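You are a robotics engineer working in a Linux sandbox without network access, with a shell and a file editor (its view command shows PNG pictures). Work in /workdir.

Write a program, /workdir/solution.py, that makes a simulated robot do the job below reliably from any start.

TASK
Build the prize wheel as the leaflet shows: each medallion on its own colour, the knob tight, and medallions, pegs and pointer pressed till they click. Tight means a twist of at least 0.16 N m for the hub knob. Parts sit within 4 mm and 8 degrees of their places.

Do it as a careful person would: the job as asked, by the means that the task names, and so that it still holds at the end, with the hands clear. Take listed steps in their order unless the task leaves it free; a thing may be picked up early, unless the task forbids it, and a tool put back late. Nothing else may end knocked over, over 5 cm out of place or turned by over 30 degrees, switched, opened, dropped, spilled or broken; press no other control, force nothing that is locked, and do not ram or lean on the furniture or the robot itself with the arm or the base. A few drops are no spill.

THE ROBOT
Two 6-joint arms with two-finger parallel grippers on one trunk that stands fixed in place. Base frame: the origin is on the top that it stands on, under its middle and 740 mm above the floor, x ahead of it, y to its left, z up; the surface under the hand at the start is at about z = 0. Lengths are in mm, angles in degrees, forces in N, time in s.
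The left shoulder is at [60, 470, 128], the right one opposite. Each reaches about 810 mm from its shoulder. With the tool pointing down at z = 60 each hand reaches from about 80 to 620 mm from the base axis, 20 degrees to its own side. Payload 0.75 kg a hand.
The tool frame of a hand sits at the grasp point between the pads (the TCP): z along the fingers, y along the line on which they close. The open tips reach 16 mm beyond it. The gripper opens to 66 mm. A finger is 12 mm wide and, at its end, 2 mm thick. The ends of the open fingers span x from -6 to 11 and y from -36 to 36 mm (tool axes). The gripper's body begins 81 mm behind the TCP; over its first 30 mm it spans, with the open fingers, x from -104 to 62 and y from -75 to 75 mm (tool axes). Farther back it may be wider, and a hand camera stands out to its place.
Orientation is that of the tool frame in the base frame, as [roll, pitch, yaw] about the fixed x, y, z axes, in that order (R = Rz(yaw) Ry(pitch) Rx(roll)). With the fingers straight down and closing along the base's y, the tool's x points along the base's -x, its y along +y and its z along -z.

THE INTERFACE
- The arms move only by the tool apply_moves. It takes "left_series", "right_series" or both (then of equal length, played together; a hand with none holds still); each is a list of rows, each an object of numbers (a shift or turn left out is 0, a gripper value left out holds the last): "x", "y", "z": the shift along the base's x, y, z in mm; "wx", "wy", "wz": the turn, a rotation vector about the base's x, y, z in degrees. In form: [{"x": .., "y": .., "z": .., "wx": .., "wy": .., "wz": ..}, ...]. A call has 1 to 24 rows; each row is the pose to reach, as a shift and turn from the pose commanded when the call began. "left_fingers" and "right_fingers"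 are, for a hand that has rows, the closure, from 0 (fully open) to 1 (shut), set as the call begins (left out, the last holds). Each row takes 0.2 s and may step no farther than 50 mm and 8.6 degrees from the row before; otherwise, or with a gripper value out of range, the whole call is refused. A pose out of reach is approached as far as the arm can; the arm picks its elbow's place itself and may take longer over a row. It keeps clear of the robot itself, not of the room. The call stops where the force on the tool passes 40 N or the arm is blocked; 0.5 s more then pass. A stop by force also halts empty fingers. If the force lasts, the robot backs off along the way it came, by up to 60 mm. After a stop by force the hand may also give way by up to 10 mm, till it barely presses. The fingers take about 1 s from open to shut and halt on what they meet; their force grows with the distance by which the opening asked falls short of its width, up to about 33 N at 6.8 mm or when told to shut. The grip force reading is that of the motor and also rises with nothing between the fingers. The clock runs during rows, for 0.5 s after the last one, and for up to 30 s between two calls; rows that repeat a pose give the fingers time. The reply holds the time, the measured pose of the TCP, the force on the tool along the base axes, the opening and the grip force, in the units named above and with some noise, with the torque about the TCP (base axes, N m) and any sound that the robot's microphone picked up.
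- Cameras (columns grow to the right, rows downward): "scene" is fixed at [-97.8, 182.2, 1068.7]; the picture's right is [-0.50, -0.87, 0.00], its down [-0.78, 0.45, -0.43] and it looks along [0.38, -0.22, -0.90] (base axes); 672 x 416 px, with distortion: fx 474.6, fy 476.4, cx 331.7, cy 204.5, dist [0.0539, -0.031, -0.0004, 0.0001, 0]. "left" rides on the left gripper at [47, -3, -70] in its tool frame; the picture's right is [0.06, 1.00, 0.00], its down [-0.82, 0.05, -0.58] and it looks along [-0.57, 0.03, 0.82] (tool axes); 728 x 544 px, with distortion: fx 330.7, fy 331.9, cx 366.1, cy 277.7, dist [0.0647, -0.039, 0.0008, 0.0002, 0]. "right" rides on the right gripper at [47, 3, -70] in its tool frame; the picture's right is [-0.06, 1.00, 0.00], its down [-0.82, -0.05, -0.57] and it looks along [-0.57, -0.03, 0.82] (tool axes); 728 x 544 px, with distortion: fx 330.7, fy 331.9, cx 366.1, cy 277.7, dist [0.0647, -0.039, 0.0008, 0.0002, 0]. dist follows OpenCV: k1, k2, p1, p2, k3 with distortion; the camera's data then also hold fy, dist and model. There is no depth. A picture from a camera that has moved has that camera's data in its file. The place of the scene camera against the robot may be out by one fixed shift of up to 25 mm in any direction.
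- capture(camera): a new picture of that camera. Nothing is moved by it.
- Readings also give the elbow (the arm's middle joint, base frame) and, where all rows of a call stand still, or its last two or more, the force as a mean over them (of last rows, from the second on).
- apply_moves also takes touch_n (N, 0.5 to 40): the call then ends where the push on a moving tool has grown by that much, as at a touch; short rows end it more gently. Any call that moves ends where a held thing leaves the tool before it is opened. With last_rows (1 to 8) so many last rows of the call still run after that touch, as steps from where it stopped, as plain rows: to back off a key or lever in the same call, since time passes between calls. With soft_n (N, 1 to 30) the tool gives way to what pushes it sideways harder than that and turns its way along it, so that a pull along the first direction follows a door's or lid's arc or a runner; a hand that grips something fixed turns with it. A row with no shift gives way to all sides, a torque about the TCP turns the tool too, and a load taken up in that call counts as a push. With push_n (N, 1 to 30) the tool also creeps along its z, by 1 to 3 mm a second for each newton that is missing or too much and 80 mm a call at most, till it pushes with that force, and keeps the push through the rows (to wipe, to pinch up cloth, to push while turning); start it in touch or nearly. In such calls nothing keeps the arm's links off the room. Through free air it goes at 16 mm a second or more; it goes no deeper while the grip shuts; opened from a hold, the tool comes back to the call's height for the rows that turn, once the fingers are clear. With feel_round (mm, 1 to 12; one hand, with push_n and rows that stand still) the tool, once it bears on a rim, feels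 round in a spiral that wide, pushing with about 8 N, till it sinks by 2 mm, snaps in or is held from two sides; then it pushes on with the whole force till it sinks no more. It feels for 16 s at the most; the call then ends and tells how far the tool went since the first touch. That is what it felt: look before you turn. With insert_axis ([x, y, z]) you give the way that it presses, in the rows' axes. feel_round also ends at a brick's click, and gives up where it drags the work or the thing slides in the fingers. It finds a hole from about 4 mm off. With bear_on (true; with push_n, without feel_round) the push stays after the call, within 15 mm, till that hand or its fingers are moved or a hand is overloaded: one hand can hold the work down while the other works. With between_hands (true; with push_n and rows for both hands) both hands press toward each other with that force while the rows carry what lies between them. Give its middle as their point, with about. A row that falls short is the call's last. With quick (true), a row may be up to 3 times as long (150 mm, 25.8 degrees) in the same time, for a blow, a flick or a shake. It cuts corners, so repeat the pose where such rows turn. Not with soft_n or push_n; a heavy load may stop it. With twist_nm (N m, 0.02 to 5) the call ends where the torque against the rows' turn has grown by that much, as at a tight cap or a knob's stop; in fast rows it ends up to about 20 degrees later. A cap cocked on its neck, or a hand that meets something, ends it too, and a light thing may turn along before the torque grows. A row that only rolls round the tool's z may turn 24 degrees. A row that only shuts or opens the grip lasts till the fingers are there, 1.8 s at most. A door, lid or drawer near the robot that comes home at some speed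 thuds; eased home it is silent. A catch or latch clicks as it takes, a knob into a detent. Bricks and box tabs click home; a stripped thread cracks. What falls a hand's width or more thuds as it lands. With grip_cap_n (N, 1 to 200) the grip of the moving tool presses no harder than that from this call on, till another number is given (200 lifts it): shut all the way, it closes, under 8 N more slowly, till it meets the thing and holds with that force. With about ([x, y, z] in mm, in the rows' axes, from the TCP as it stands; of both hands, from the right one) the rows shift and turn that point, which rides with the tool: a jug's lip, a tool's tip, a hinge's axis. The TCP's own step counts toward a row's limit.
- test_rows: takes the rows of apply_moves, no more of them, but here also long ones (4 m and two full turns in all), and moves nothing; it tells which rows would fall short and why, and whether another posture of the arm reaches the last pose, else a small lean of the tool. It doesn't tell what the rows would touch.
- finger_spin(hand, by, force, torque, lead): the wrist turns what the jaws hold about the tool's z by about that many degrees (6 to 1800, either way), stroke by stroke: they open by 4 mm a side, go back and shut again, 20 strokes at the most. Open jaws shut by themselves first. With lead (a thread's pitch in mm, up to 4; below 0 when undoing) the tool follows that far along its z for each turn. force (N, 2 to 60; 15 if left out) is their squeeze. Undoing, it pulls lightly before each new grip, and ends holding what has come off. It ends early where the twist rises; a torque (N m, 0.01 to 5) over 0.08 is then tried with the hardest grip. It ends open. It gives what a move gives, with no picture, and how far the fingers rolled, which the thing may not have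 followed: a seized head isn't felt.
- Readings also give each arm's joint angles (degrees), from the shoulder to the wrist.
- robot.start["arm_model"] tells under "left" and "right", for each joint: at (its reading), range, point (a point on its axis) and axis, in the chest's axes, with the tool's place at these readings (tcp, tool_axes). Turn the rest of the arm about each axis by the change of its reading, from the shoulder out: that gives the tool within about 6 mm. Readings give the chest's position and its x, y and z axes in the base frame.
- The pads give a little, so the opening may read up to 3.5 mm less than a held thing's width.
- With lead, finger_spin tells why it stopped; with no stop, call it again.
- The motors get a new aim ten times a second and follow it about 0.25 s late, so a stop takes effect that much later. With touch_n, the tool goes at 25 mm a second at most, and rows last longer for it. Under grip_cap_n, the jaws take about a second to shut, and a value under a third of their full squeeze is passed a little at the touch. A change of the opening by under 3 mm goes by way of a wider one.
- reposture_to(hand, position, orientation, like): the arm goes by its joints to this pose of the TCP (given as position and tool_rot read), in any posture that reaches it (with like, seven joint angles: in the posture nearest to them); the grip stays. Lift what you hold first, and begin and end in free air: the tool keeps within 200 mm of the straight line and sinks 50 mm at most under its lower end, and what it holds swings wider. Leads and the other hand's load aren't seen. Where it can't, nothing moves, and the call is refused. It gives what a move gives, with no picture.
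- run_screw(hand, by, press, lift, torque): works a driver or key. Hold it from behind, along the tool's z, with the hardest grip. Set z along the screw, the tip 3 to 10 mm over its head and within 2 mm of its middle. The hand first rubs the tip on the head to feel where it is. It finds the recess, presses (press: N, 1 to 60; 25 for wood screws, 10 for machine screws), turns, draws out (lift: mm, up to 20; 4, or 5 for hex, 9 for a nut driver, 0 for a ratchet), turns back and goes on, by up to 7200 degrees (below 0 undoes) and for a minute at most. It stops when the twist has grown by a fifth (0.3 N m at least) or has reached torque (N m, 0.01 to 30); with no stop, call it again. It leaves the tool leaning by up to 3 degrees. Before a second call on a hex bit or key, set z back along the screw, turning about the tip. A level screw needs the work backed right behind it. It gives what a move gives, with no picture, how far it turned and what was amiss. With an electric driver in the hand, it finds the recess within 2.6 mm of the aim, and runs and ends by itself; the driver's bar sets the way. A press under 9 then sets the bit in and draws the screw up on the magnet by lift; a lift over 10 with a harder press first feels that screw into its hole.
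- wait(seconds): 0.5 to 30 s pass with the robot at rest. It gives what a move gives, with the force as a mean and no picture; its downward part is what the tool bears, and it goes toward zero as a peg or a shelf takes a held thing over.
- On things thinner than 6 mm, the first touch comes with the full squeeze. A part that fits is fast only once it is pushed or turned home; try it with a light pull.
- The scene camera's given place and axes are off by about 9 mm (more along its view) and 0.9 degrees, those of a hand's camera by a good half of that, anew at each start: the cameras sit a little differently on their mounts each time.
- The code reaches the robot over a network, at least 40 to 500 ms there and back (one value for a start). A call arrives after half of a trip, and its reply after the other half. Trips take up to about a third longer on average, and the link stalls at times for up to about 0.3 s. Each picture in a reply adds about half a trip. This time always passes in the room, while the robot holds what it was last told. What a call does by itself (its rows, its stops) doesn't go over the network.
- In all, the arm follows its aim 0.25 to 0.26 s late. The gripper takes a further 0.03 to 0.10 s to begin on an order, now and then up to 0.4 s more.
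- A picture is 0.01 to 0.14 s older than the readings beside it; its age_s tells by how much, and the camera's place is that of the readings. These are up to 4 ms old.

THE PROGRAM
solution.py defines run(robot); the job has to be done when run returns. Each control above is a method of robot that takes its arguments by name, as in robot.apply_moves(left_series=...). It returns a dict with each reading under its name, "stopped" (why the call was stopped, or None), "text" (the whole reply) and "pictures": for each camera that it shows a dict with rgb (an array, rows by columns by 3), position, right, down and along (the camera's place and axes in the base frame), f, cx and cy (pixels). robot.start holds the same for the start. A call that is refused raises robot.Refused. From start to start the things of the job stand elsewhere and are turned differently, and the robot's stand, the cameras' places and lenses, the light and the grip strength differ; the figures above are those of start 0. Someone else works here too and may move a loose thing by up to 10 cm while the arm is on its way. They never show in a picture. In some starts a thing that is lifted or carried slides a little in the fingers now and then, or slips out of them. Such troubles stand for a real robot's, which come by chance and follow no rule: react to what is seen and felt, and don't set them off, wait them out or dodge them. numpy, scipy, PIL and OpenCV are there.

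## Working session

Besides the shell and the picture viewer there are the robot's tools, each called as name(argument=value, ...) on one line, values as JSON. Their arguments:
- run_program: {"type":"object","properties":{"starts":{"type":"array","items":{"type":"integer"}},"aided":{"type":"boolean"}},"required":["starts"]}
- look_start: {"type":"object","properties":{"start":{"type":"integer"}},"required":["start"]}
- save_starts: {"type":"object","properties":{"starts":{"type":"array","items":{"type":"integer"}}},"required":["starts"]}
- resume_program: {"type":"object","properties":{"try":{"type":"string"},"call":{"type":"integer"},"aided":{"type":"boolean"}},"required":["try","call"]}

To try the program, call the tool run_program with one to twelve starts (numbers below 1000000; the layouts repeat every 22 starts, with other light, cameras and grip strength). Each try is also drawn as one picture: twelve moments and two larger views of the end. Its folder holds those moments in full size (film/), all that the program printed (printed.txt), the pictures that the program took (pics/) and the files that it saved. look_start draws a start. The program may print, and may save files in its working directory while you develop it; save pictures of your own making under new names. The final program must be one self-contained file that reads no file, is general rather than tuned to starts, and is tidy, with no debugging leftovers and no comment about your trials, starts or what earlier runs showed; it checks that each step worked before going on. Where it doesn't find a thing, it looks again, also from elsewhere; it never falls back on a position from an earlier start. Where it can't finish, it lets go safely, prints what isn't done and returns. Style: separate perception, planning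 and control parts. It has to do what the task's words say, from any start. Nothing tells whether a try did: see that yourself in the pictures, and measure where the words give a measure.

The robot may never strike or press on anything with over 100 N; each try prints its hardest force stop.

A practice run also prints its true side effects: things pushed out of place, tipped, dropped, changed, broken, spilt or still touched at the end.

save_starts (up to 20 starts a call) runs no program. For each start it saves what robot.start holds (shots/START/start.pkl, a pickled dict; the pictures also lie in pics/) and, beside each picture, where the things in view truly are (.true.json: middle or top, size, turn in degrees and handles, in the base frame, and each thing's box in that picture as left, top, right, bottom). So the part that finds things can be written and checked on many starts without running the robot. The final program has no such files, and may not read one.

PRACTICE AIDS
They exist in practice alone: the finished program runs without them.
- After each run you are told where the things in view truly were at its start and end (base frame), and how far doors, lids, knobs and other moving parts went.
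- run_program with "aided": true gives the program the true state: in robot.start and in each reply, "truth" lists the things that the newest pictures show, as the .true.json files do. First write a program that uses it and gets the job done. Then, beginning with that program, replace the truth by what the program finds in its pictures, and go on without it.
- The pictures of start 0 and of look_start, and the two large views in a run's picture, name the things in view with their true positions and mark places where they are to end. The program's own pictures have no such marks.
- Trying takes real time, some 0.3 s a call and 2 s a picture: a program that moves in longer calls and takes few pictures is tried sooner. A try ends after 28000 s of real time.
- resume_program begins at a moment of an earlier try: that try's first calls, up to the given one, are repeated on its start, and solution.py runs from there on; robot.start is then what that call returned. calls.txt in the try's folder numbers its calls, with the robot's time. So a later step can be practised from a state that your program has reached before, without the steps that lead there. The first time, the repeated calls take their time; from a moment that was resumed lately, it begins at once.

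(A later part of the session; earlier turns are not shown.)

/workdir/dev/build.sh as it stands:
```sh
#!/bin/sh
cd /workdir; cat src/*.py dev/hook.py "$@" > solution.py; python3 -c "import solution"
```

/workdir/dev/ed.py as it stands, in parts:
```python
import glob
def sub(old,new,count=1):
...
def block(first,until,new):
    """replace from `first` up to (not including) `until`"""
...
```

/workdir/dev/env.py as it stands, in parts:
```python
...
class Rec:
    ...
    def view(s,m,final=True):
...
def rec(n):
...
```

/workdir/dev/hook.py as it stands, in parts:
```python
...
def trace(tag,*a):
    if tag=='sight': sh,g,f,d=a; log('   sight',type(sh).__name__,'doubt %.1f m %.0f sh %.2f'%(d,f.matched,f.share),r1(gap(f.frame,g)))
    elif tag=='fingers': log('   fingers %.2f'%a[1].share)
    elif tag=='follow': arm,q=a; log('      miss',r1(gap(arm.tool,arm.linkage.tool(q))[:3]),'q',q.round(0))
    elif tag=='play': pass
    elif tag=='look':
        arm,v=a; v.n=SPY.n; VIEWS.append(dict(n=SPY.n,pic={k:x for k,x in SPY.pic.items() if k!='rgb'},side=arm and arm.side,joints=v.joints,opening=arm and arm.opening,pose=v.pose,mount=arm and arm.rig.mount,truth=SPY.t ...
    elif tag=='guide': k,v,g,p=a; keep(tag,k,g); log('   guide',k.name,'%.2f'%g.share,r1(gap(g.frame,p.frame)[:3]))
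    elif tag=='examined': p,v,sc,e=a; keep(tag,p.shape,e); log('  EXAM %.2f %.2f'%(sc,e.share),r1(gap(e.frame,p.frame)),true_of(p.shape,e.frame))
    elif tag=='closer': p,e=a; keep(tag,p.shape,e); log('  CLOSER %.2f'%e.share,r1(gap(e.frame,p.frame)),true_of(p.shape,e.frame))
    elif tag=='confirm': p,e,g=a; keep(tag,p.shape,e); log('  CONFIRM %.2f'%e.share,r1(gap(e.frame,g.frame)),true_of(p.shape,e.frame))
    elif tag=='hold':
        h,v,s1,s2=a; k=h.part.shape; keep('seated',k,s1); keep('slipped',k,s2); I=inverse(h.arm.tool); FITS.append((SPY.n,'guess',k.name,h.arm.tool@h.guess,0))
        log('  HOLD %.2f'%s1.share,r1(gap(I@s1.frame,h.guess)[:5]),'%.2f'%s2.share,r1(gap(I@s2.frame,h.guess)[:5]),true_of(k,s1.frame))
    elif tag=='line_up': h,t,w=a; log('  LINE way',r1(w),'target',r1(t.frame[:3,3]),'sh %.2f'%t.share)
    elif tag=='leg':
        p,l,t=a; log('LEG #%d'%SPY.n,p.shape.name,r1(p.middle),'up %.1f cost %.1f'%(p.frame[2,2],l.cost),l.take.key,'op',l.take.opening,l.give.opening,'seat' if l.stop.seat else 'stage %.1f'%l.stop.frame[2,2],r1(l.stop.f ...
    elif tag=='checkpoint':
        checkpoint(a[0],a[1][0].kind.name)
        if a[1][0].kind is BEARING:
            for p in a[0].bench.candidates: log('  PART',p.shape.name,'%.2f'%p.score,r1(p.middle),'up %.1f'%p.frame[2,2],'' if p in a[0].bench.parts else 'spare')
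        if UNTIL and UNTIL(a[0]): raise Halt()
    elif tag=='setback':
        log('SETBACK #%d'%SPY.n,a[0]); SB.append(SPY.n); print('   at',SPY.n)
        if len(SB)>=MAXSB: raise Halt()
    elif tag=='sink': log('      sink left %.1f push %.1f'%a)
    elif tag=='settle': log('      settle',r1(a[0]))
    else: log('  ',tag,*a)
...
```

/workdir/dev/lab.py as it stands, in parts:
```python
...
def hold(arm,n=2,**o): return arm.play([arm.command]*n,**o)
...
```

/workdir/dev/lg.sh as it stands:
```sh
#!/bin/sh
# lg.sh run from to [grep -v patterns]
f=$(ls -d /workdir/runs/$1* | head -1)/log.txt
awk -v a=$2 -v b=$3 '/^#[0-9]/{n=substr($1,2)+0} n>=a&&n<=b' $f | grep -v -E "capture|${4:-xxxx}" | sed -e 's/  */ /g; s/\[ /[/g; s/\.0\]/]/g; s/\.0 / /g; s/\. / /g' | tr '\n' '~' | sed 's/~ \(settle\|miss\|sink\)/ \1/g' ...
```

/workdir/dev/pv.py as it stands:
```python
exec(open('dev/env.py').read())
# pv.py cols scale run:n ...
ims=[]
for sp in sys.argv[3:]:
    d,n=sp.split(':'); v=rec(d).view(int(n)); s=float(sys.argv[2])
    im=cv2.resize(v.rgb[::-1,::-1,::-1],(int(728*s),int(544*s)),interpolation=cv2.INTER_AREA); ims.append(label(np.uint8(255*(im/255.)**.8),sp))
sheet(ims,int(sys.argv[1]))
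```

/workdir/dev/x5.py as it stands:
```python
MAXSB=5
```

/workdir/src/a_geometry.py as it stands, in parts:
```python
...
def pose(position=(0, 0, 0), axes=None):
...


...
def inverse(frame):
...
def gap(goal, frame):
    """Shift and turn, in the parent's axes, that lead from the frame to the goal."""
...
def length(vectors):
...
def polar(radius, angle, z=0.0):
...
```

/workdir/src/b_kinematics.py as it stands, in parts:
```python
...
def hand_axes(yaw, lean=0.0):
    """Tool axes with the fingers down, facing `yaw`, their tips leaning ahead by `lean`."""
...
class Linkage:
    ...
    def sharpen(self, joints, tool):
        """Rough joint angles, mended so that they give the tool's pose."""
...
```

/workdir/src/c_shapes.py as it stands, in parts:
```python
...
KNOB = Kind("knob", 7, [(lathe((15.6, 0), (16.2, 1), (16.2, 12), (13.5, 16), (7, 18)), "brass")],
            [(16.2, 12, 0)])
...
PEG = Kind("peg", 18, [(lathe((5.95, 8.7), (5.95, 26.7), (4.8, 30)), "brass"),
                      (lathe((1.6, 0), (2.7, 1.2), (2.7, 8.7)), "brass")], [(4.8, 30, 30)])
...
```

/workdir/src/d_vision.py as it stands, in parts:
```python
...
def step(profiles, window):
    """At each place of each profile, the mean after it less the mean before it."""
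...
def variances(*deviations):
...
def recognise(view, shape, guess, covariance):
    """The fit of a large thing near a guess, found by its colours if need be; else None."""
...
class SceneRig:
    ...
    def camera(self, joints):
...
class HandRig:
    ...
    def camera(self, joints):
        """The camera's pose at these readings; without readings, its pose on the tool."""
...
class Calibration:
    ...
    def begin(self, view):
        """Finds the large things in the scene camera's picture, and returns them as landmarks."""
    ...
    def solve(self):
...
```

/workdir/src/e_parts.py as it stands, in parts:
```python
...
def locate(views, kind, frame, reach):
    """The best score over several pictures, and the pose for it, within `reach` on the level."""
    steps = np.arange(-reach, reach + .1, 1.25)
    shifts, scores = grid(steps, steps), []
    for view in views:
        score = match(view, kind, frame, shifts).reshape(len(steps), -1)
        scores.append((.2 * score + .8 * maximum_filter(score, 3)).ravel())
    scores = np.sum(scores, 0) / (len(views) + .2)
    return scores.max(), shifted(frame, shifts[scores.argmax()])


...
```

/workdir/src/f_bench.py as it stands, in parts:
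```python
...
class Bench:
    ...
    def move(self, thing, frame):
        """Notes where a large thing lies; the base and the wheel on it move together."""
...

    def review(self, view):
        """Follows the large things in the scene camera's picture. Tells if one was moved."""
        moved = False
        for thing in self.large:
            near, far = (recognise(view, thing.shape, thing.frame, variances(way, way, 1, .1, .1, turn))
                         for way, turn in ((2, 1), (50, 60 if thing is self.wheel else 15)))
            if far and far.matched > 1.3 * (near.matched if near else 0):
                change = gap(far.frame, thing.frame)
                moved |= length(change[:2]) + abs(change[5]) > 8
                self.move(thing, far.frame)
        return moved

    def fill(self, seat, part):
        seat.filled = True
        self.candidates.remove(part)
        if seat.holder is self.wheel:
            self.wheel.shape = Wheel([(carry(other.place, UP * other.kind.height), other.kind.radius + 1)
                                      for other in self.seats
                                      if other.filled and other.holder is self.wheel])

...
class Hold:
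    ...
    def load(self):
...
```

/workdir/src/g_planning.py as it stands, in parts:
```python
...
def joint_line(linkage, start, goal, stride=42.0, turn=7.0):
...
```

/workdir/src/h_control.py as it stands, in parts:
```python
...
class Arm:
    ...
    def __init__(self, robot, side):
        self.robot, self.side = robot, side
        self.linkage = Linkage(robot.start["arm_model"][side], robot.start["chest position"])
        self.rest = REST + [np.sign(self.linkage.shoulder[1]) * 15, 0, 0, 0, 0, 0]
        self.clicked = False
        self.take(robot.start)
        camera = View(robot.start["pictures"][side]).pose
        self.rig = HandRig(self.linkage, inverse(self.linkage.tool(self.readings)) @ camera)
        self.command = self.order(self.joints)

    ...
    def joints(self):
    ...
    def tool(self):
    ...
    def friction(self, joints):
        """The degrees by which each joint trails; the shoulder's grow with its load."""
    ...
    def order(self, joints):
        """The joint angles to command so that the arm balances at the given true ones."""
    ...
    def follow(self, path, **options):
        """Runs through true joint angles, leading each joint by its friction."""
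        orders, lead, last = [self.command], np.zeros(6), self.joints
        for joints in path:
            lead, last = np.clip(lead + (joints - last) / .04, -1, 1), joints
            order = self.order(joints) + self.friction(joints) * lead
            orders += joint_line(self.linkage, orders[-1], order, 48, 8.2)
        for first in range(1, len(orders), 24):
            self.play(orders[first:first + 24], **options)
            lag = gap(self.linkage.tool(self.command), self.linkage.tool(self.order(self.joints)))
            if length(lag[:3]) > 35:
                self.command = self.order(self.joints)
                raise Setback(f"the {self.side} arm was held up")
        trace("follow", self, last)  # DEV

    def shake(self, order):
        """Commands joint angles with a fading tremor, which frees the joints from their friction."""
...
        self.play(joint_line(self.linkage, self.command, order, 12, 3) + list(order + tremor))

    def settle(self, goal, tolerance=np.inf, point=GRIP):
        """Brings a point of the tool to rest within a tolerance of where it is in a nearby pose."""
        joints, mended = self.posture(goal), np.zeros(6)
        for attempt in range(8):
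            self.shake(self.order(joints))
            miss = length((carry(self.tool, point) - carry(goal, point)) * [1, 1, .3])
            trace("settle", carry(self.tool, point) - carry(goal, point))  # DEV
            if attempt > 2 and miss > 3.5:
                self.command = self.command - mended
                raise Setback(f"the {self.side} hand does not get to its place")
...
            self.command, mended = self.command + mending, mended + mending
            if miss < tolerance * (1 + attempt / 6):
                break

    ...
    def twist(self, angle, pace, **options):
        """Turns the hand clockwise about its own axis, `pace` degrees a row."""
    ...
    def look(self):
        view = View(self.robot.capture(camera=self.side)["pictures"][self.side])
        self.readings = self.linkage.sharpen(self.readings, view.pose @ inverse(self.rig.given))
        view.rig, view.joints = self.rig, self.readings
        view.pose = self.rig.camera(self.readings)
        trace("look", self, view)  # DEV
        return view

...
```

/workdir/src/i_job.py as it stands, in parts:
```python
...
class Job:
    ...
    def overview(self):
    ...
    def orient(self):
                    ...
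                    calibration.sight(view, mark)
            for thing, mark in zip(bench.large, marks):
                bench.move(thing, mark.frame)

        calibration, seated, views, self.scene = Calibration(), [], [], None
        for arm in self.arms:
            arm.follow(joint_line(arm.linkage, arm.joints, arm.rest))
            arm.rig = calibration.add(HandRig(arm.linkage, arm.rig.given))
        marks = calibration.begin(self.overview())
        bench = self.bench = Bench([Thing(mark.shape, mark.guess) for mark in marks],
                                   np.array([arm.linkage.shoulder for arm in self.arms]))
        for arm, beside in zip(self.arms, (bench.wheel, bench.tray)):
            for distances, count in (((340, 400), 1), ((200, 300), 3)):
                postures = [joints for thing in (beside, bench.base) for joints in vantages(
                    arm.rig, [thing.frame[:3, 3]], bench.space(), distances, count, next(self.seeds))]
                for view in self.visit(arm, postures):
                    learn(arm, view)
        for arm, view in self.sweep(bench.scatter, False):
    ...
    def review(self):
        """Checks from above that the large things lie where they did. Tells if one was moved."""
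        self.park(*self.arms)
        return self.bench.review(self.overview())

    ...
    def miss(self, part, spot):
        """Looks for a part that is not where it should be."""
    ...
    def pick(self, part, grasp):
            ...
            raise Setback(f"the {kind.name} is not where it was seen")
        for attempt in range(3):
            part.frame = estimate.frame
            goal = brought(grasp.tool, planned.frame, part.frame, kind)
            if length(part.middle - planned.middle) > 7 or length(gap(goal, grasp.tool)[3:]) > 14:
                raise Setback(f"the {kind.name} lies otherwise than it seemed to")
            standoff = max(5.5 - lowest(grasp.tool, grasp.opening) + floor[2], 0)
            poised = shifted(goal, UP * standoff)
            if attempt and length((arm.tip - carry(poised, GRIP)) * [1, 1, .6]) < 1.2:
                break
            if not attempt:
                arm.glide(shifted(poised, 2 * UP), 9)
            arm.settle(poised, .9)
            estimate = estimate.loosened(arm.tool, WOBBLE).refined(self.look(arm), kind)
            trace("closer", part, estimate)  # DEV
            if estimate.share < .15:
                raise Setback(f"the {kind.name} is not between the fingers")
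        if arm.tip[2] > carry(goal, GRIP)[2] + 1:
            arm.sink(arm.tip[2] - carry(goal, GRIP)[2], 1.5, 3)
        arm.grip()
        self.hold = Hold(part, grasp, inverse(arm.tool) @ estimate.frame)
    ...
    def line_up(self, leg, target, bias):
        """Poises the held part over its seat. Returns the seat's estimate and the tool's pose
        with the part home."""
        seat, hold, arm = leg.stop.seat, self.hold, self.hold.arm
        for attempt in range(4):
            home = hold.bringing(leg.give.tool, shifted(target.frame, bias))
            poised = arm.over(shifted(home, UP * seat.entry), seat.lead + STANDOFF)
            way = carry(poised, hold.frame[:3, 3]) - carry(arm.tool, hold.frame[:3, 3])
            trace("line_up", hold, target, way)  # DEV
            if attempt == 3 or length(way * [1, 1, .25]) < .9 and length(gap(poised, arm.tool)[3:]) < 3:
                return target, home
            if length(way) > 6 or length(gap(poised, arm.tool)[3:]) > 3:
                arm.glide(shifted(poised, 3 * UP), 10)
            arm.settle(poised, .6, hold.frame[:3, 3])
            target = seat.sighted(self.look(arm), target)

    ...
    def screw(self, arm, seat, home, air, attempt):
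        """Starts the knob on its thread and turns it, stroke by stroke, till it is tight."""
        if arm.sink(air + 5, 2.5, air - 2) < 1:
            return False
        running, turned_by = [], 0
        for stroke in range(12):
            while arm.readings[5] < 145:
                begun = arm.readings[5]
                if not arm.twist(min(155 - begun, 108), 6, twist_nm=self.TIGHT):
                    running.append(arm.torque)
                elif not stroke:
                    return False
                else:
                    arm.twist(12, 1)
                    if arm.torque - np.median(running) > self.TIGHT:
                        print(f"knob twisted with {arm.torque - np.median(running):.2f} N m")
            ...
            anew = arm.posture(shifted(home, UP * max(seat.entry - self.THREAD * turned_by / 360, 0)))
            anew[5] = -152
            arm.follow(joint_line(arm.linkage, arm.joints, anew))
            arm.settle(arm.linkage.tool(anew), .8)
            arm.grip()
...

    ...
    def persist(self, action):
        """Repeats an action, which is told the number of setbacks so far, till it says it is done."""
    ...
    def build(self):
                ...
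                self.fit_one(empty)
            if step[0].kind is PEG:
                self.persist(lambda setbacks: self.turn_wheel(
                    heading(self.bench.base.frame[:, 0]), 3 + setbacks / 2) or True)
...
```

```bash
cd /workdir && cat > dev/lc.sh <<'E'
#!/bin/sh
# compact log: lc.sh run from to [exclude]
/workdir/dev/lg.sh $1 $2 $3 "PART|${4:-xxxx}" | sed -E -e 's/ t [0-9.]+ / /; s/ q \[[^]]*\]//; s/ tq [-0-9.]+//; s/^#[0-9]+ [lr] [0-9]+ .* settle /s/; s/ op [0-9.]+ +(sink|miss)/ \1/; s/sink left/L/; s/push/P/; s/\{.fingers.: /F/; s/^(#[0-9]+ [lr] [0-9]+) .*miss.*/\1 go/' | tr '\n' '~' | sed -E 's/~s\[/ s[/g; s/~ (guide|LINE|sight)/ \1/g' | tr '~' '\n' | cut -c1-330
E
chmod +x dev/lc.sh; dev/lg.sh 032_start2 322 328; dev/lc.sh 032_start2 345 356;  dev/lc.sh 032_start2 418 452 sight; dev/lc.sh 032_start2 598 722 sight
```

```text
#322 r 8 t 778.8 [262.9 -2.9 85.6] f [-0.2 -2.5 -0.1] tq 0.06 op 48.3  settle [0.5 0.8 1.4]
#323 r 1 {'fingers': 1.0} t 780.4 [263.6 -2.5 85.7] f [-2.5 -5.3 0.5] tq 0.06 op 30.4 
#324 r 2 t 781.7 [263.6 -2.5 85.7] f [-2.3 -4.6 -0.8] tq 0.06 op 30.4 
#325 r 18 {'wist_nm': 0.2} t 789.4 [262.9 -3.3 85.5] f [2.3 4.7 2.5] tq -0.35 op 30.4 ['stopped in row 18 (right hand): the torque grew by the amount asked; the commanded pose is now the measured one']
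#326 r 12 t 792.8 [263 -3.6 85.4] f [2.7 3.6 3.1] tq 0.61 op 30.7 
#327 r 1 t 793.9 [263 -3.7 85.4] f [2.5 4.1 4.5] tq -0.12 op 30.7 
#328 r 4 {'fingers': 0.18} t 796 [263.4 -2.6 85] f [2.3 5.6 2] tq -0.09 op 53.8 
#345 r 4 go
#346 r 5 go
SETBACK #347 row 3 steps farther than a row can; nothing moved
#348 r 1 [293 51.8 115.4] f [4.2 8.9 1.7] op 25.3 
#349 r 2 go
LEG #349 blue medallion [418 -58.2 10.1] up 1 cost 0.3 ('right', 10, 0) op 48 48 seat [300 38.4 41.8] turn 0
#350 r 3 go s[-0.6 -0.7 1.2]
 HOLD 0.74 [-1 -0.1 0.1 -0.1 1.1] 0.74 [-1.3 -0.1 0.5 -0.1 1] ERR [5.4 -6.2 0.3] tilt 1/0 sight Wheel doubt 7 m 14 sh 0.08 [-0.3 0.2 -0.1 -0 0.3 -10.9]
#353 r 22 go sight Plate doubt 3.5 m 136 sh 0.67 [-1.6 -0.8 -0.3 0 0 0.1] sight Plate doubt 75.3 m 137 sh 0.67 [-1.7 -0.9 -0.2 0 0 0.1] sight Plate doubt 3.5 m 155 sh 0.76 [-0.4 1.2 0 0 -0 0.1] sight Plate doubt 75.3 m 155 sh 0.76 [-0.5 1.3 0.3 0 -0 0.1] sight Wheel doubt 3.5 m 22 sh 0.05 [6.1 6.2 0.6 -0 0 0.9] sight Wheel doubt
SETBACK #354 the seat of the blue medallion is not where it was
LEG #354 blue medallion [418 -58.2 10.1] up 1 cost 0.9 ('right', 10, 0) op 48 48 stage 1 [125 45 0] turn 0
#355 r 24 [113.1 47.4 106.4] f [-0.5 -12.1 -1.2] op 25 
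#356 r 1 go
#418 r 4 go
CHECKPOINT 418 red medallion real 1200 cpu 50
LEG #418 green medallion [418.3 -244.4 10.5] up 1 cost 0.1 ('right', 10, 0) op 48 48 seat [317.7 -38 41.8] turn 0
#419 r 8 go s[0.2 0.3 0.3]
 EXAM 0.81 0.70 [0.9 0.8 -1.4 0.4 -0.2 -0.3] ERR [2.2 -7.7 -1.9] tilt 0/0
#422 r 5 go s[0.2 -0 -0.5]
 CLOSER 0.69 [0.6 0.2 0 0 0.1 -0.2] ERR [2.7 -7.5 -1.8] tilt 0/0
#425 r 1 F1.0} [418.3 -235.8 26.2] f [3.3 3.5 1.4] op 25 
#426 r 2 [418.2 -235.9 26.2] f [2.7 2.6 0.1] op 25 
#427 r 4 go
#428 r 11 go s[1.5 1.4 -0.1]
 HOLD 0.76 [-0.4 -0.1 -0.2 0.1 1.2] 0.76 [-0.5 -0.1 -0.1 0.1 1.2] ERR [4.4 -6.8 -0.7] tilt 1/1 LINE way [1 -7.1 -34.6] target [317 -38.9 42.2] sh 0.51
#431 r 4 go s[-1.1 -1.5 0.6] s[1.3 1 1.9] s[-0.5 -2.1 -3.6] s[2.2 1.4 1.6] s[-0.1 -0.2 -3.9] s[-1.1 -0.6 0.1] s[0.1 1.5 1.3] s[-1.9 -1 -0.2]
 HOLD 0.76 [-0.1 -0.2 -0.5 0.1 1.4] 0.76 [-0.1 -0.2 -0.7 0.1 1.4] ERR [3.7 -7 -0.1] tilt 0/1 LINE way [2.9 1.8 -1.2] target [317.1 -38.9 42.2] sh 0.49 s[-0.9 -1.2 -0.9] s[0.9 0.6 1.1] s[1.2 0.2 0.7] s[1.7 2.4 1.8] s[-0.2 -1.2 -1.2] s[0.7 0.5 1.3]
 HOLD 0.75 [-0.2 -0.2 -0.5 0 1.3] 0.75 [-0.2 -0.2 -0.6 0 1.4] ERR [4.1 -7.5 0.1] tilt 0/2 LINE way [0.4 0.3 -1.5] target [317 -38.9 42.1] sh 0.50 L 21.5 P -2.2
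#448 r 4 [311.5 -30.1 77.6] f [-0.3 -0.6 2.8] L 12.6 P -0.3
#449 r 4 [311 -31.3 70.8] f [-4.8 -7.4 1.5] L 5.9 P -0.6
#450 r 4 [311.4 -30.5 69.7] f [-2.3 -3.7 7.2] op 25 ['heard: snap'] L 4.8 P 2.7
#451 r 1 [311.4 -30.5 69.8] f [-3.1 -4.8 -1] op 25 
#452 r 4 F0.27} [311.3 -30 70.1] f [-3 -4.1 -1] op 48 
#598 r 4 go
CHECKPOINT 598 peg real 1598 cpu 66
LEG #598 peg [128.8 -129.7 15] up 1 cost 0.1 ('right', 10, 0) op 34 34 seat [233.2 63.7 43] turn 0
#599 r 8 go s[-0.7 -0.8 -2.8]
 EXAM 0.83 0.76 [-1.1 1 -0.6 0.2 -0.1 -1.1] ERR [2.7 -3.7 -0.6] tilt 0/0
#602 r 5 go s[0.5 1.7 0.9] s[0.4 1 -0.3] s[-0.1 -0.4 -0.7]
 CLOSER 0.77 [0.2 0.5 -0.4 0 -0 -1.6] ERR [2.9 -3.2 -1] tilt 0/0 s[0.6 -0.4 -0.9]
 CLOSER 0.78 [0 0.3 -0.3 -0.1 0 -0.6] ERR [3 -2.8 -1.3] tilt 0/0
#609 r 1 F1.0} [122 -125.4 28.8] f [-2 -4.1 -0.7] op 10.6 
#610 r 2 [122 -125.2 28.9] f [-1.4 -4.2 -0.1] op 10.6 
#611 r 4 go
#612 r 8 go s[-0.7 0.7 1.5]
 HOLD 0.78 [-1 -0.1 -0.1 -0.1 -0.8] 0.78 [-1.3 -0.1 0.5 -0.1 -0.6] ERR [5.4 -5 -0.7] tilt 0/0 guide socket 0.68 [-0.1 0.3 -0.5] LINE way [-0.9 -5.9 -26.5] target [232.2 63.5 43.8] sh 0.68
#615 r 3 go s[-0.1 -1.3 0.6] s[0.7 0.1 -3] s[-0.5 -0.7 1.4] s[0.5 1.4 2.1] s[-0.3 -0.4 2.8] s[-0.4 0.6 1.3]
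 HOLD 0.76 [-1 -0.1 -0.1 -0.1 -0.9] 0.77 [-1.3 0 0.4 -0.2 -0.8] ERR [5.7 -4.8 -0.6] tilt 1/0 guide socket 0.62 [-0.1 0.3 -0.2] LINE way [1.7 0.1 -1.8] target [232.2 63.8 43.6] sh 0.62 s[-0.4 -0.5 2.1] s[0.1 0 -2.4] s[0.8 -1.6 -6.6] s[-1 -1.1 -3.7] s[0 1.3 0.9] s[1 1.1 3.2] s[-0.5 -1 -1.5] s[-0.7 0.9 1.6]
 HOLD 0.75 [-1 -0.1 -0.1 0 -0.8] 0.76 [-1.3 -0.1 0.4 0 -0.7] ERR [5.5 -5 -0.3] tilt 1/0 guide socket 0.63 [-0.1 0.3 -0.2] LINE way [2 -0.5 -2.2] target [232.4 63.9 43.4] sh 0.63 s[-0.9 -0.5 -0.1] s[1.3 1.2 1.8] s[1.1 0.1 1.5] s[1.4 1.6 1.7] s[1.3 1.3 0.4] s[-1.1 -0.4 -2.1] s[-0.4 0.5 -0.9]
 HOLD 0.76 [-1 -0.1 -0.1 0 -0.8] 0.77 [-1.3 -0.1 0.5 -0 -0.5] ERR [6 -5.6 -1.1] tilt 0/0 guide socket 0.65 [-0.1 0.3 -0.1] LINE way [1.6 0.3 0.5] target [232.5 64 43.4] sh 0.65 L 20.5 P -3.4
#640 r 4 [223.6 68.3 79.4] f [-3.6 -7.6 1.9] L 11.7 P 0.3
#641 r 4 [223.9 68.5 76.5] f [-3.7 -10.9 3.4] L 8.8 P 2.0
#642 r 4 [224.3 68.9 75.8] f [0.1 -0.4 8.6] L 8.1 P 3.5
#643 r 4 [224.7 69.4 73.8] f [-2.9 -11.1 8.9] L 6.2 P 4.2
#644 r 4 [225.5 69.6 69.8] f [1.7 2.6 12.6] op 10.6 ['heard: snap'] L 2.2 P 5.4
#645 r 2 [225.5 69.2 70.5] f [-1 -4.7 -2.3] op 10.6 
#646 r 4 F0.48} [225.8 68.9 70.6] f [1.6 0.2 -1] op 33.6 
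#647 r 4 go
CHECKPOINT 647 peg real 1718 cpu 69
LEG #647 peg [205 -239.2 19] up 1 cost 0.1 ('right', 10, 0) op 34 34 seat [351.7 -13.3 43] turn 0
#648 r 10 go s[-1.3 0.5 -3.2]
 EXAM 0.83 0.77 [0.3 1.2 -0.4 0.3 -0.2 0.7] ERR [1.3 -5.1 -0.4] tilt 0/0
#651 r 5 go s[0.3 -1.3 0.6] s[-0.2 -0.6 -0.3]
 CLOSER 0.78 [0 0.8 -0.3 0.2 -0.1 0.3] ERR [1.3 -4.3 -0.8] tilt 0/0 s[1 0 0.6] s[-0.9 -1.1 -1] s[-0.3 0.4 -0.2]
 CLOSER 0.78 [0.3 0.2 -0.2 0 -0 -1.6] ERR [1.6 -4.1 -1] tilt 0/0 s[-0.2 0.4 -0.3]
 CLOSER 0.78 [0 0.2 -0.2 -0 -0 1] ERR [1.7 -3.9 -1.2] tilt 0/0
#661 r 1 F1.0} [200.9 -230.9 33.2] f [-1.5 -0.5 0.2] op 10.6 
#662 r 2 [201 -230.9 33.2] f [-1.1 -0.1 -0.6] op 10.6 
#663 r 4 go
#664 r 11 go s[0.7 1 1.5]
 HOLD 0.75 [-1 -0 -0.1 -0.3 -0.4] 0.76 [-1.4 0 0.7 -0.2 0.2] ERR [4.9 -7.5 -0.8] tilt 0/1 guide socket 0.72 [0.4 0.4 -0.4] LINE way [-1.9 -5.8 -26.9] target [352.5 -13.9 43.2] sh 0.72
#667 r 3 go s[-0.3 1 2.2] s[-1.9 -1.1 0.2] s[0.6 0.7 -2.9] s[0.2 -1.5 -2] s[0.5 -0.9 0.2] s[1.5 0.3 1.7] s[-0.5 -1.3 -1.3] s[-0.3 -0.9 0.7]
 HOLD 0.76 [-1 -0 -0.1 -0.2 -0.2] 0.77 [-1.4 -0 0.7 -0.2 0.3] ERR [4.7 -6.2 -0.8] tilt 0/0 guide socket 0.72 [0.3 0.5 -0.2] LINE way [1.4 1.5 -1.1] target [352.6 -13.3 43.1] sh 0.72 s[0.9 0.8 -2.3] s[-0.3 0 2.9] s[-0.8 -2 -0.3] s[-0.2 -0.3 1.6]
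 HOLD 0.76 [-0.9 -0.1 -0.1 -0.1 -0.2] 0.77 [-1.4 -0.1 0.8 -0.1 0.4] ERR [4.6 -6.3 -0.9] tilt 0/0 guide socket 0.72 [0.3 0.2 -0.2] LINE way [1.3 0.5 -2.3] target [352.5 -13.4 42.8] sh 0.72 s[-0.5 1.5 1.5] s[-1.4 -0.7 -0.6] s[0.1 -0.8 -0.9] s[1 1 0.1] s[0.1 -1.4 -0.7] s[1.5 1.1 0.6] s[-0.5 -2.1 -1.2] s[1 0.3 0.4]
 HOLD 0.76 [-0.9 -0.1 -0.1 -0.1 -0.1] 0.77 [-1.3 -0 0.6 -0.1 0.3] ERR [4.8 -6.7 -1.5] tilt 0/0 guide socket 0.71 [0.3 0.3 -0.2] LINE way [0.1 -0 -0.8] target [352.5 -13.3 42.7] sh 0.71 L 21.8 P -3.3
#691 r 4 [347 -6 79.2] f [-3.2 -5.9 2.5] L 11.9 P -0.3
#692 r 4 [346.7 -5.9 76.3] f [-6.3 -9.4 4.1] L 9 P 1.7
#693 r 4 [347 -4.9 74.9] f [-2.9 -3.7 7.8] L 7.6 P 3.0
#694 r 4 [346.9 -3.8 70] f [-4.2 -5.8 7.2] op 10.6 ['heard: snap'] L 2.7 P 2.4
#695 r 2 [347 -3.4 70.4] f [0.8 2.7 1] op 10.6 
#696 r 4 F0.48} [346.8 -3.1 70.8] f [-3 -4.3 -1.1] op 33.6 
#697 r 4 go
CHECKPOINT 697 peg real 1877 cpu 74
LEG #697 peg [114 -291.2 15] up 1 cost 0.2 ('right', 0, 0) op 34 34 seat [307.6 -82.5 43] turn 0
#698 r 11 go s[-0.4 0.1 -3.1]
 EXAM 0.77 0.74 [-0.6 0.7 -0.4 0.3 -0 -0.5] ERR [0.4 -2.6 -0.4] tilt 0/0
#701 r 5 go s[-0.5 0.3 -0.2]
 CLOSER 0.73 [-0.1 0.4 -0.4 -0.2 -0.1 0.7] ERR [0.2 -2.2 -0.8] tilt 0/0 s[0.5 -0.1 0.3]
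 CLOSER 0.72 [0 0.2 -0.4 -0.1 0 0.3] ERR [0.3 -1.9 -1.2] tilt 0/0
#706 r 1 F1.0} [106.6 -283.9 29] f [-2.6 -2.9 0] op 10.6 
#707 r 2 [106.7 -283.8 29.1] f [-2.8 -2.5 0.2] op 10.6 
#708 r 4 go
#709 r 11 go s[0.5 1 1.5]
 HOLD 0.77 [-0.5 -0 -0.2 -0 0.1] 0.77 [-0.8 -0 0.1 -0 0] ERR [3.8 -6.4 -1.6] tilt 0/1 guide socket 0.74 [0.4 0.1 -0.3] LINE way [-2.7 -7 -24.6] target [309.5 -81.4 42.8] sh 0.74
#712 r 3 go s[-1.3 -0.9 0.6] s[0.4 -0 -0.6]
 HOLD 0.76 [-0.7 -0.1 -0.3 0.1 -0.4] 0.76 [-1.1 -0.1 -0.2 0.2 -0.8] ERR [3.5 -5.8 -1.3] tilt 1/1 guide socket 0.72 [0.4 0.4 -0] LINE way [0.5 0.6 0.5] target [309.5 -80.9 43.2] sh 0.72 L 20.5 P -3.1
#716 r 4 [304 -71.9 80.8] f [-1.4 -3.3 2.1] L 12.7 P 0.3
#717 r 4 [303.9 -72.2 77.6] f [-3.2 -5.7 1.9] L 9.5 P 1.5
#718 r 4 [303.6 -72 76.1] f [-5.1 -6.4 6.3] L 8 P 3.5
#719 r 4 [304 -71.9 74.6] f [-3.3 -4 8.9] L 6.5 P 5.9
#720 r 4 [304.5 -71.1 70.3] f [0.7 -0.2 11.9] op 10.6 ['heard: snap'] L 2.3 P 4.8
#721 r 2 [304.8 -71 70.6] f [-0.1 0.1 0.7] op 10.6 
#722 r 4 F0.48} [304.7 -70.8 70.8] f [-0.4 -0.2 -0.4] op 33.6 
```

```bash
cd /workdir && python3 - <<'E'
exec(open('/workdir/dev/ed.py').read())
sub('''        self.readings = self.linkage.sharpen(self.readings, view.pose @ inverse(self.rig.given))
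''','')
sub('''        tremor = np.array([-2.2, 2, -1.8, 1.55, -1.3, 1.1, 0])[:, None] * self.friction(order)
''','''        tremor = np.outer([-2.2, 2, -1.8, 1.55, -1.3, 1.1, 0], self.friction(order) * [1, 1, -1, 1, -1, 1])
''')
E
sed -i 's/v.joints=m\[.joints.\]=v.rig.linkage.sharpen(m\[.joints.\],raw@inverse(v.rig.given))/v.joints=m["joints"] if int(s.d[5:8])>32 else v.rig.linkage.sharpen(m["joints"],raw@inverse(v.rig.given))/' dev/env.py
cat > dev/x6.py <<'E'
def main(job):
    R=job.arms[1]; out={}
    print([k for k in SPY.r.capture(camera='right')])
    q=R.linkage.solve(pose(R.linkage.shoulder*[1,1,0]+polar(600,10,120),hand_axes(10,20)))
    R.follow(joint_line(R.linkage,R.joints,q)); R.shake(R.order(q))
    def go(k,rows,**o):
        r=SPY.r.apply_moves(right_series=rows,**o); out.setdefault(k,[]).append(np.r_[r['right_position'],r['right_wrist_force'],r['clock']])
    for i in range(10): go('zero',[{'x':0}]*3)
    for i in range(10): go('tiny',[{'z':.01*(-1)**i}]*3)
    for i in range(10): go('one',[{'z':1*(-1)**i}]*3)
    for i in range(10): go('one1',[{'z':1*(-1)**i}])
    for i in range(10): go('back',[{'z':3},{'z':0},{'z':0},{'z':0}])
    for i in range(10): go('touch',[{'z':1*(-1)**i}]*3,touch_n=30)
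    for i in range(10): go('long',[{'z':1*(-1)**i}]*12)
    for i in range(10): go('zero2',[{'x':0}]*3)
    pickle.dump(out,open('d.pkl','wb'))
E
dev/build.sh dev/x6.py
```

```text
(no output)
```

run_program(starts=[2], aided=true)

```text
start 2: the program ran to its end; ended at 3 s after 2 calls; force stops 1, the hardest at 65 N; side effects: none; picture: runs/033_start2/film.png
truly, at the start (base frame, mm): wheel base middle [266.0, -21.0, 45.0], turned -90.0 degrees; nylon bearing middle [344.0, -530.0, 6.0], turned -73.0 degrees; prize wheel middle [261.0, 300.0, 20.0], turned -95.0 degrees; long spacer middle [116.0, -252.0, 29.0], turned -9.0 degrees; red medallion middle [233.0, -313.0, 15.0], turned 5.0 degrees; yellow medallion middle [67.0, -190.0, 11.0], turned -25.0 degrees; green medallion middle [417.0, -236.0, 11.0], turned 171.0 degrees; blue medallion middle [414.0, -50.0, 11.0], turned -163.0 degrees; white medallion middle [306.0, -305.0, 15.0], turned -5.0 degrees; hub knob middle [412.0, -183.0, 9.0], turned -72.0 degrees; black medallion middle [343.0, -223.0, 15.0], turned 38.0 degrees; brass peg middle [125.0, -125.0, 15.0], turned 129.0 degrees; brass peg middle [408.0, -302.0, 15.0], turned 82.0 degrees; brass peg middle [309.0, -346.0, 19.0], turned -171.0 degrees; brass peg middle [232.0, -376.0, 19.0], turned 102.0 degrees; brass peg middle [204.0, -233.0, 19.0], turned -141.0 degrees
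truly, at the end (base frame, mm): wheel base middle [266.0, -21.0, 45.0], turned -90.0 degrees; nylon bearing middle [344.0, -530.0, 6.0], turned -73.0 degrees; prize wheel middle [261.0, 300.0, 20.0], turned -95.0 degrees; long spacer middle [116.0, -252.0, 29.0], turned -9.0 degrees; red medallion middle [233.0, -313.0, 15.0], turned 5.0 degrees; yellow medallion middle [67.0, -190.0, 11.0], turned -25.0 degrees; green medallion middle [417.0, -236.0, 11.0], turned 171.0 degrees; blue medallion middle [414.0, -50.0, 11.0], turned -163.0 degrees; white medallion middle [306.0, -305.0, 15.0], turned -5.0 degrees; hub knob middle [412.0, -183.0, 9.0], turned -72.0 degrees; black medallion middle [343.0, -223.0, 15.0], turned 38.0 degrees; brass peg middle [125.0, -125.0, 15.0], turned 129.0 degrees; brass peg middle [408.0, -302.0, 15.0], turned 82.0 degrees; brass peg middle [309.0, -346.0, 19.0], turned -171.0 degrees; brass peg middle [232.0, -376.0, 19.0], turned 102.0 degrees; brass peg middle [204.0, -233.0, 19.0], turned -141.0 degrees
['stopped', 'text', 'taken', 'truth', 'pictures']
Traceback (most recent call last):
  File "solution.py", line 2186, in run
    main(job); print('DONE')
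    ~~~~^^^^^
  File "solution.py", line 2197, in main
    R.follow(joint_line(R.linkage,R.joints,q)); R.shake(R.order(q))
    ~~~~~~~~^^^^^^^^^^^^^^^^^^^^^^^^^^^^^^^^^^
  File "solution.py", line 1614, in follow
    self.play(orders[first:first + 24], **options)
    ~~~~~~~~~^^^^^^^^^^^^^^^^^^^^^^^^^^^^^^^^^^^^^
  File "solution.py", line 1603, in play
    raise Setback(reply["stopped"])
<run_path>.Setback: stopped in row 9 (right hand): the force on the tool passed its limit at 65 N (the readings are from after the stop); the commanded pose is now the measured one

calls 1 real 3 robot 1 cpu 0 mem 96
```

```bash
cd /workdir && python3 - <<'E'
import pickle,numpy as np
np.set_printoptions(suppress=True,precision=1,linewidth=200)
o=pickle.load(open('runs/033_start2/d.pkl','rb')); p0=o['zero'][0][:3]
for k,v in o.items():
    v=np.array(v); print(k,'x',v[:,0]-p0[0],'y',v[:,1]-p0[1]); print('     fx',v[:,3],'fy sd %.2f'%v[:,4].std())
E
```

```text
Traceback (most recent call last):
  File "<stdin>", line 3, in <module>
FileNotFoundError: [Errno 2] No such file or directory: 'runs/033_start2/d.pkl'
```

```bash
cd /workdir && sed -i 's/polar(600,10,120),hand_axes(10,20)/polar(600,0,120),hand_axes(0,20)/' dev/x6.py && dev/build.sh dev/x6.py; cat runs/033_start2/log.txt | head -2 | cut -c1-200
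```

```text
#1 r 10  t 3.1 [538.1 -354.4 206.1] f [1.2 0.3 3.1] tq -0.02 op 65.9 ['stops so far: 1, the hardest at 65 N', 'stopped in row 9 (right hand): the force on the tool passed its limit at 65 N (the readin
Traceback (most recent call last):
```

run_program(starts=[0], aided=true)

```text
start 0: the program ran to its end; ended at 139 s after 83 calls; force stops 0; side effects: none; picture: runs/034_start0/film.png
truly, at the start (base frame, mm): wheel base middle [358.0, 40.0, 45.0], turned -90.0 degrees; nylon bearing middle [386.0, -299.0, 10.0], turned 112.0 degrees; prize wheel middle [373.0, 316.0, 20.0], turned -60.0 degrees; long spacer middle [495.0, 57.0, 29.0], turned -103.0 degrees; red medallion middle [165.0, -375.0, 11.0], turned -103.0 degrees; yellow medallion middle [366.0, -188.0, 15.0], turned -4.0 degrees; green medallion middle [407.0, -472.0, 11.0], turned 142.0 degrees; blue medallion middle [275.0, -468.0, 11.0], turned 102.0 degrees; white medallion middle [347.0, -471.0, 11.0], turned -126.0 degrees; hub knob middle [156.0, -165.0, 9.0], turned -68.0 degrees; black medallion middle [190.0, -267.0, 11.0], turned 89.0 degrees; brass peg middle [500.0, 141.0, 15.0], turned -75.0 degrees; brass peg middle [189.0, -424.0, 15.0], turned -10.0 degrees; brass peg middle [152.0, -117.0, 15.0], turned 141.0 degrees; brass peg middle [448.0, -316.0, 19.0], turned 136.0 degrees; brass peg middle [516.0, -355.0, 15.0], turned -59.0 degrees
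truly, at the end (base frame, mm): wheel base middle [358.0, 40.0, 45.0], turned -90.0 degrees; nylon bearing middle [386.0, -299.0, 10.0], turned 112.0 degrees; prize wheel middle [373.0, 316.0, 20.0], turned -60.0 degrees; long spacer middle [495.0, 57.0, 29.0], turned -103.0 degrees; red medallion middle [165.0, -375.0, 11.0], turned -103.0 degrees; yellow medallion middle [366.0, -188.0, 15.0], turned -4.0 degrees; green medallion middle [407.0, -472.0, 11.0], turned 142.0 degrees; blue medallion middle [275.0, -468.0, 11.0], turned 102.0 degrees; white medallion middle [347.0, -471.0, 11.0], turned -126.0 degrees; hub knob middle [156.0, -165.0, 9.0], turned -68.0 degrees; black medallion middle [190.0, -267.0, 11.0], turned 89.0 degrees; brass peg middle [500.0, 141.0, 15.0], turned -75.0 degrees; brass peg middle [189.0, -424.0, 15.0], turned -10.0 degrees; brass peg middle [152.0, -117.0, 15.0], turned 141.0 degrees; brass peg middle [448.0, -316.0, 19.0], turned 136.0 degrees; brass peg middle [516.0, -355.0, 15.0], turned -59.0 degrees
['stopped', 'text', 'taken', 'truth', 'pictures']
DONE
calls 2 real 80 robot 3 cpu 1 mem 96
```

```bash
cd /workdir && python3 - <<'E'
import pickle,numpy as np
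np.set_printoptions(suppress=True,precision=1,linewidth=200)
o=pickle.load(open('runs/034_start0/d.pkl','rb')); p0=o['zero'][0][:3]
for k,v in o.items():
    v=np.array(v); print(k,'x',v[:,0]-p0[0],'y',v[:,1]-p0[1]); print('     fx',v[:,3],'fy sd %.2f'%v[:,4].std())
E
```

```text
zero x [ 0.  -0.1 -0.2 -0.2 -0.3 -0.3 -0.3 -0.3 -0.3 -0.3] y [0.  0.  0.1 0.2 0.2 0.3 0.4 0.4 0.4 0.5]
     fx [ 8.1  7.6  7.1  6.   4.8  4.4 -1.6 -0.7 -1.2 -1. ] fy sd 0.70
tiny x [-0.3 -0.3 -0.3 -0.2 -0.2 -0.2 -0.2 -0.2 -0.2 -0.2] y [0.5 0.5 0.6 0.6 0.6 0.6 0.7 0.7 0.7 0.7]
     fx [-1.2 -0.7 -0.5 -0.6 -0.8 -0.7 -1.2 -0.4 -1.  -0.9] fy sd 0.55
one x [-0.7 -0.4 -0.6 -0.5 -0.5 -0.5 -0.5 -0.5 -0.5 -0.5] y [0.8 0.8 0.8 0.9 0.9 1.  1.  1.  1.1 1.1]
     fx [-5.8  6.3 -2.5  2.7 -0.8  2.2 -0.8  1.9 -2.2  1.9] fy sd 0.56
one1 x [-0.5 -0.2 -0.3 -0.3 -0.4 -0.4 -0.4 -0.5 -0.6 -0.6] y [1.1 1.1 1.1 1.1 1.1 1.1 1.1 1.1 1.1 1.1]
     fx [-1.8  8.   0.1  6.2  2.   7.   6.9  6.8 -3.   2.8] fy sd 0.56
back x [-1.3 -1.  -1.  -0.9 -0.3 -1.1 -0.7 -1.  -0.6 -0.5] y [1.3 1.3 1.4 1.4 1.3 1.2 1.2 1.2 1.2 1.2]
     fx [ 2.   6.1  0.3  0.6  9.2  3.5  3.3 -2.1  4.4  7.8] fy sd 0.59
touch x [-0.8 -0.8 -0.7 -0.7 -1.2 -0.9 -0.9 -0.8 -0.8 -0.8] y [1.3 1.3 1.3 1.4 1.7 1.7 1.7 1.7 1.7 1.7]
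     fx [-3.6 -6.7 -0.1  1.6 -6.2 -0.4 -3.   1.   6.9 -1. ] fy sd 0.51
long x [-0.8 -0.6 -0.8 -0.9 -1.  -0.9 -0.9 -0.9 -0.9 -0.8] y [1.6 1.6 1.6 1.6 1.6 1.7 1.7 1.6 1.6 1.6]
     fx [-3.5  7.6  2.2  5.4  3.6  5.   0.8 -4.2  0.6 -5. ] fy sd 0.58
zero2 x [-0.8 -0.7 -0.7 -0.7 -0.6 -0.5 -0.5 -0.6 -0.7 -0.7] y [1.6 1.6 1.5 1.5 1.5 1.5 1.5 1.5 1.5 1.5]
     fx [-4.8 -3.4 -4.  -3.6 -3.1  5.4  5.8  5.8  5.5  3.7] fy sd 0.44
```

```bash
cd /workdir && dev/lc.sh 032_start2 340 346; python3 - <<'E'
exec(open('dev/env.py').read())
for d in ('032_start2','032_start0'):
    R=rec(d); last=None
    for m in R.meta:
        for t in m['truth'] or []:
            if t['name']=='prize wheel' and (t['centre'],t['yaw'])!=last: last=(t['centre'],t['yaw']); print(m['n'],np.int32(t['centre']),t['yaw'],end='; ')
    print()
E
python3 dev/pv.py 3 .6 032_start2:344 032_start2:352 032_start2:715
```

```text
s[-1.1 -0.6 -0.5] s[0.2 -0.8 0.6]
 CLOSER 0.72 [0 -0.1 -0 0 0 0] ERR [4 -8.2 -1] tilt 0/0
#343 r 1 F1.0} [413.8 -50.8 28.3] f [-4 -5 0.4] op 25.3 
#344 r 2 [413.8 -50.7 28.4] f [-3.9 -4 0.2] op 25.3 
#345 r 4 go
#346 r 5 go
SETBACK #347 row 3 steps farther than a row can; nothing moved
3 [261 300  20] -95.0; 196 [271 -12 137] -120.0; 202 [266  -2 100] -120.0; 206 [266  -3  99] -120.0; 216 [266  -1  50] -120.0; 332 [266  -4  50] -151.0; 456 [266  -3  50] -151.0; 570 [266  -3  50] -152.0; 650 [266  -4  50] -152.0; 700 [265  -3  50] -151.0; 726 [266  -3  50] -150.0; 759 [266  -3  50] -152.0; 
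3 [373 316  20] -60.0; 199 [364  48 136] -90.0; 204 [360  57  96] -90.0; 210 [359  58  97] -90.0; 224 [358  59  50] -90.0; 355 [359  60  50] -90.0; Traceback (most recent call last):
  File "/workdir/dev/pv.py", line 5, in <module>
    d,n=sp.split(':'); v=rec(d).view(int(n)); s=float(sys.argv[2])
                         ~~~~~~~~~~~^^^^^^^^
  File "<string>", line 25, in view
IndexError: list index out of range
```

View /workdir/out/a.png

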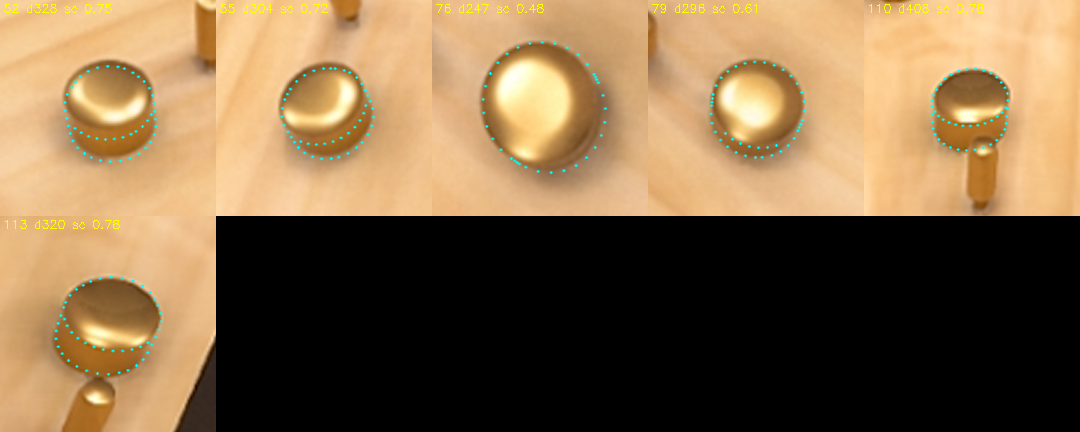

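```bash
cd /workdir && python3 - <<'E'
exec(open('/workdir/dev/ed.py').read())
block('''    def review(self, view):''','''    def fill(''','''    def review(self, view, held=None):
        """Follows the large things in the scene camera's picture. Tells if one was moved."""
        moved = False
        for thing in self.large:
            near, far = (recognise(view, thing.shape, thing.frame, variances(way, way, 1, .1, .1, turn))
                         for way, turn in ((2, 1), (50, 90 if thing is self.wheel else 15)))
            fit = far if far and (not near or far.matched > 1.2 * near.matched) else near
            if fit and thing is not held:
                change = gap(fit.frame, thing.frame)
                if length(change[:2]) + abs(change[5]) > 7:
                    moved = True
                    self.move(thing, fit.frame)
        return moved

''')
sub('''        marks = calibration.begin(self.overview())
''','''        before = self.overview()
        marks = calibration.begin(before)
''')
sub('''        for view in views:
            view.pose = view.rig.camera(view.joints)
        if self.review():''','''        for view in [before, *views]:
            view.pose = view.rig.camera(view.joints)
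        if bench.review(before) | self.review():''')
sub('''        return self.bench.review(self.overview())''','''        return self.bench.review(self.overview(), self.hold and self.hold.part)''')
sub('''            if step[0].kind is PEG:
''','''            if step[0].kind is KNOB:  # the wheel may have turned along
                self.persist(lambda setbacks: self.review() or True)
            if step[0].kind is PEG:
''')
sub('''        self.clicked = False
        self.take''','''        self.clicked, self.shakes = False, 0
        self.take''')
sub('''        orders, lead, last = [self.command], np.zeros(6), self.joints
''','''        orders, lead, last, self.shakes = [self.command], np.zeros(6), self.joints, 0
''')
sub('''            mending = (self.joints - joints) / min(attempt + 1.4, 3)
''','''            self.shakes += 1
            mending = (self.joints - joints) / min(self.shakes + .6, 5)
''')
sub('''length(way * [1, 1, .25]) < .9 and''','''length(way * [1, 1, .2]) < 1 and''')
sub('''arm.settle(poised, .6, hold''','''arm.settle(poised, .75, hold''')
sub('''* [1, 1, .6]) < 1.2:''','''* [1, 1, .5]) < 1.5:''')
sub('''arm.settle(poised, .9)''','''arm.settle(poised, 1)''')
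sub('''108), 6, twist_nm''','''108), 12 if 0 < stroke < 4 else 6, twist_nm''')
sub('''            anew[5] = -152
            arm.follow(joint_line(arm.linkage, arm.joints, anew))
            arm.settle(arm.linkage.tool(anew), .8)''','''            anew[5] = -152
            arm.twist(anew[5] - arm.joints[5], 20)
            arm.settle(arm.linkage.tool(anew), 1.2)''')
sub('''        if UNTIL and''','''        if UNTIL and''')
E
echo "MAXSB=8" > dev/x5.py; dev/build.sh dev/x5.py
```

```text
(no output)
```

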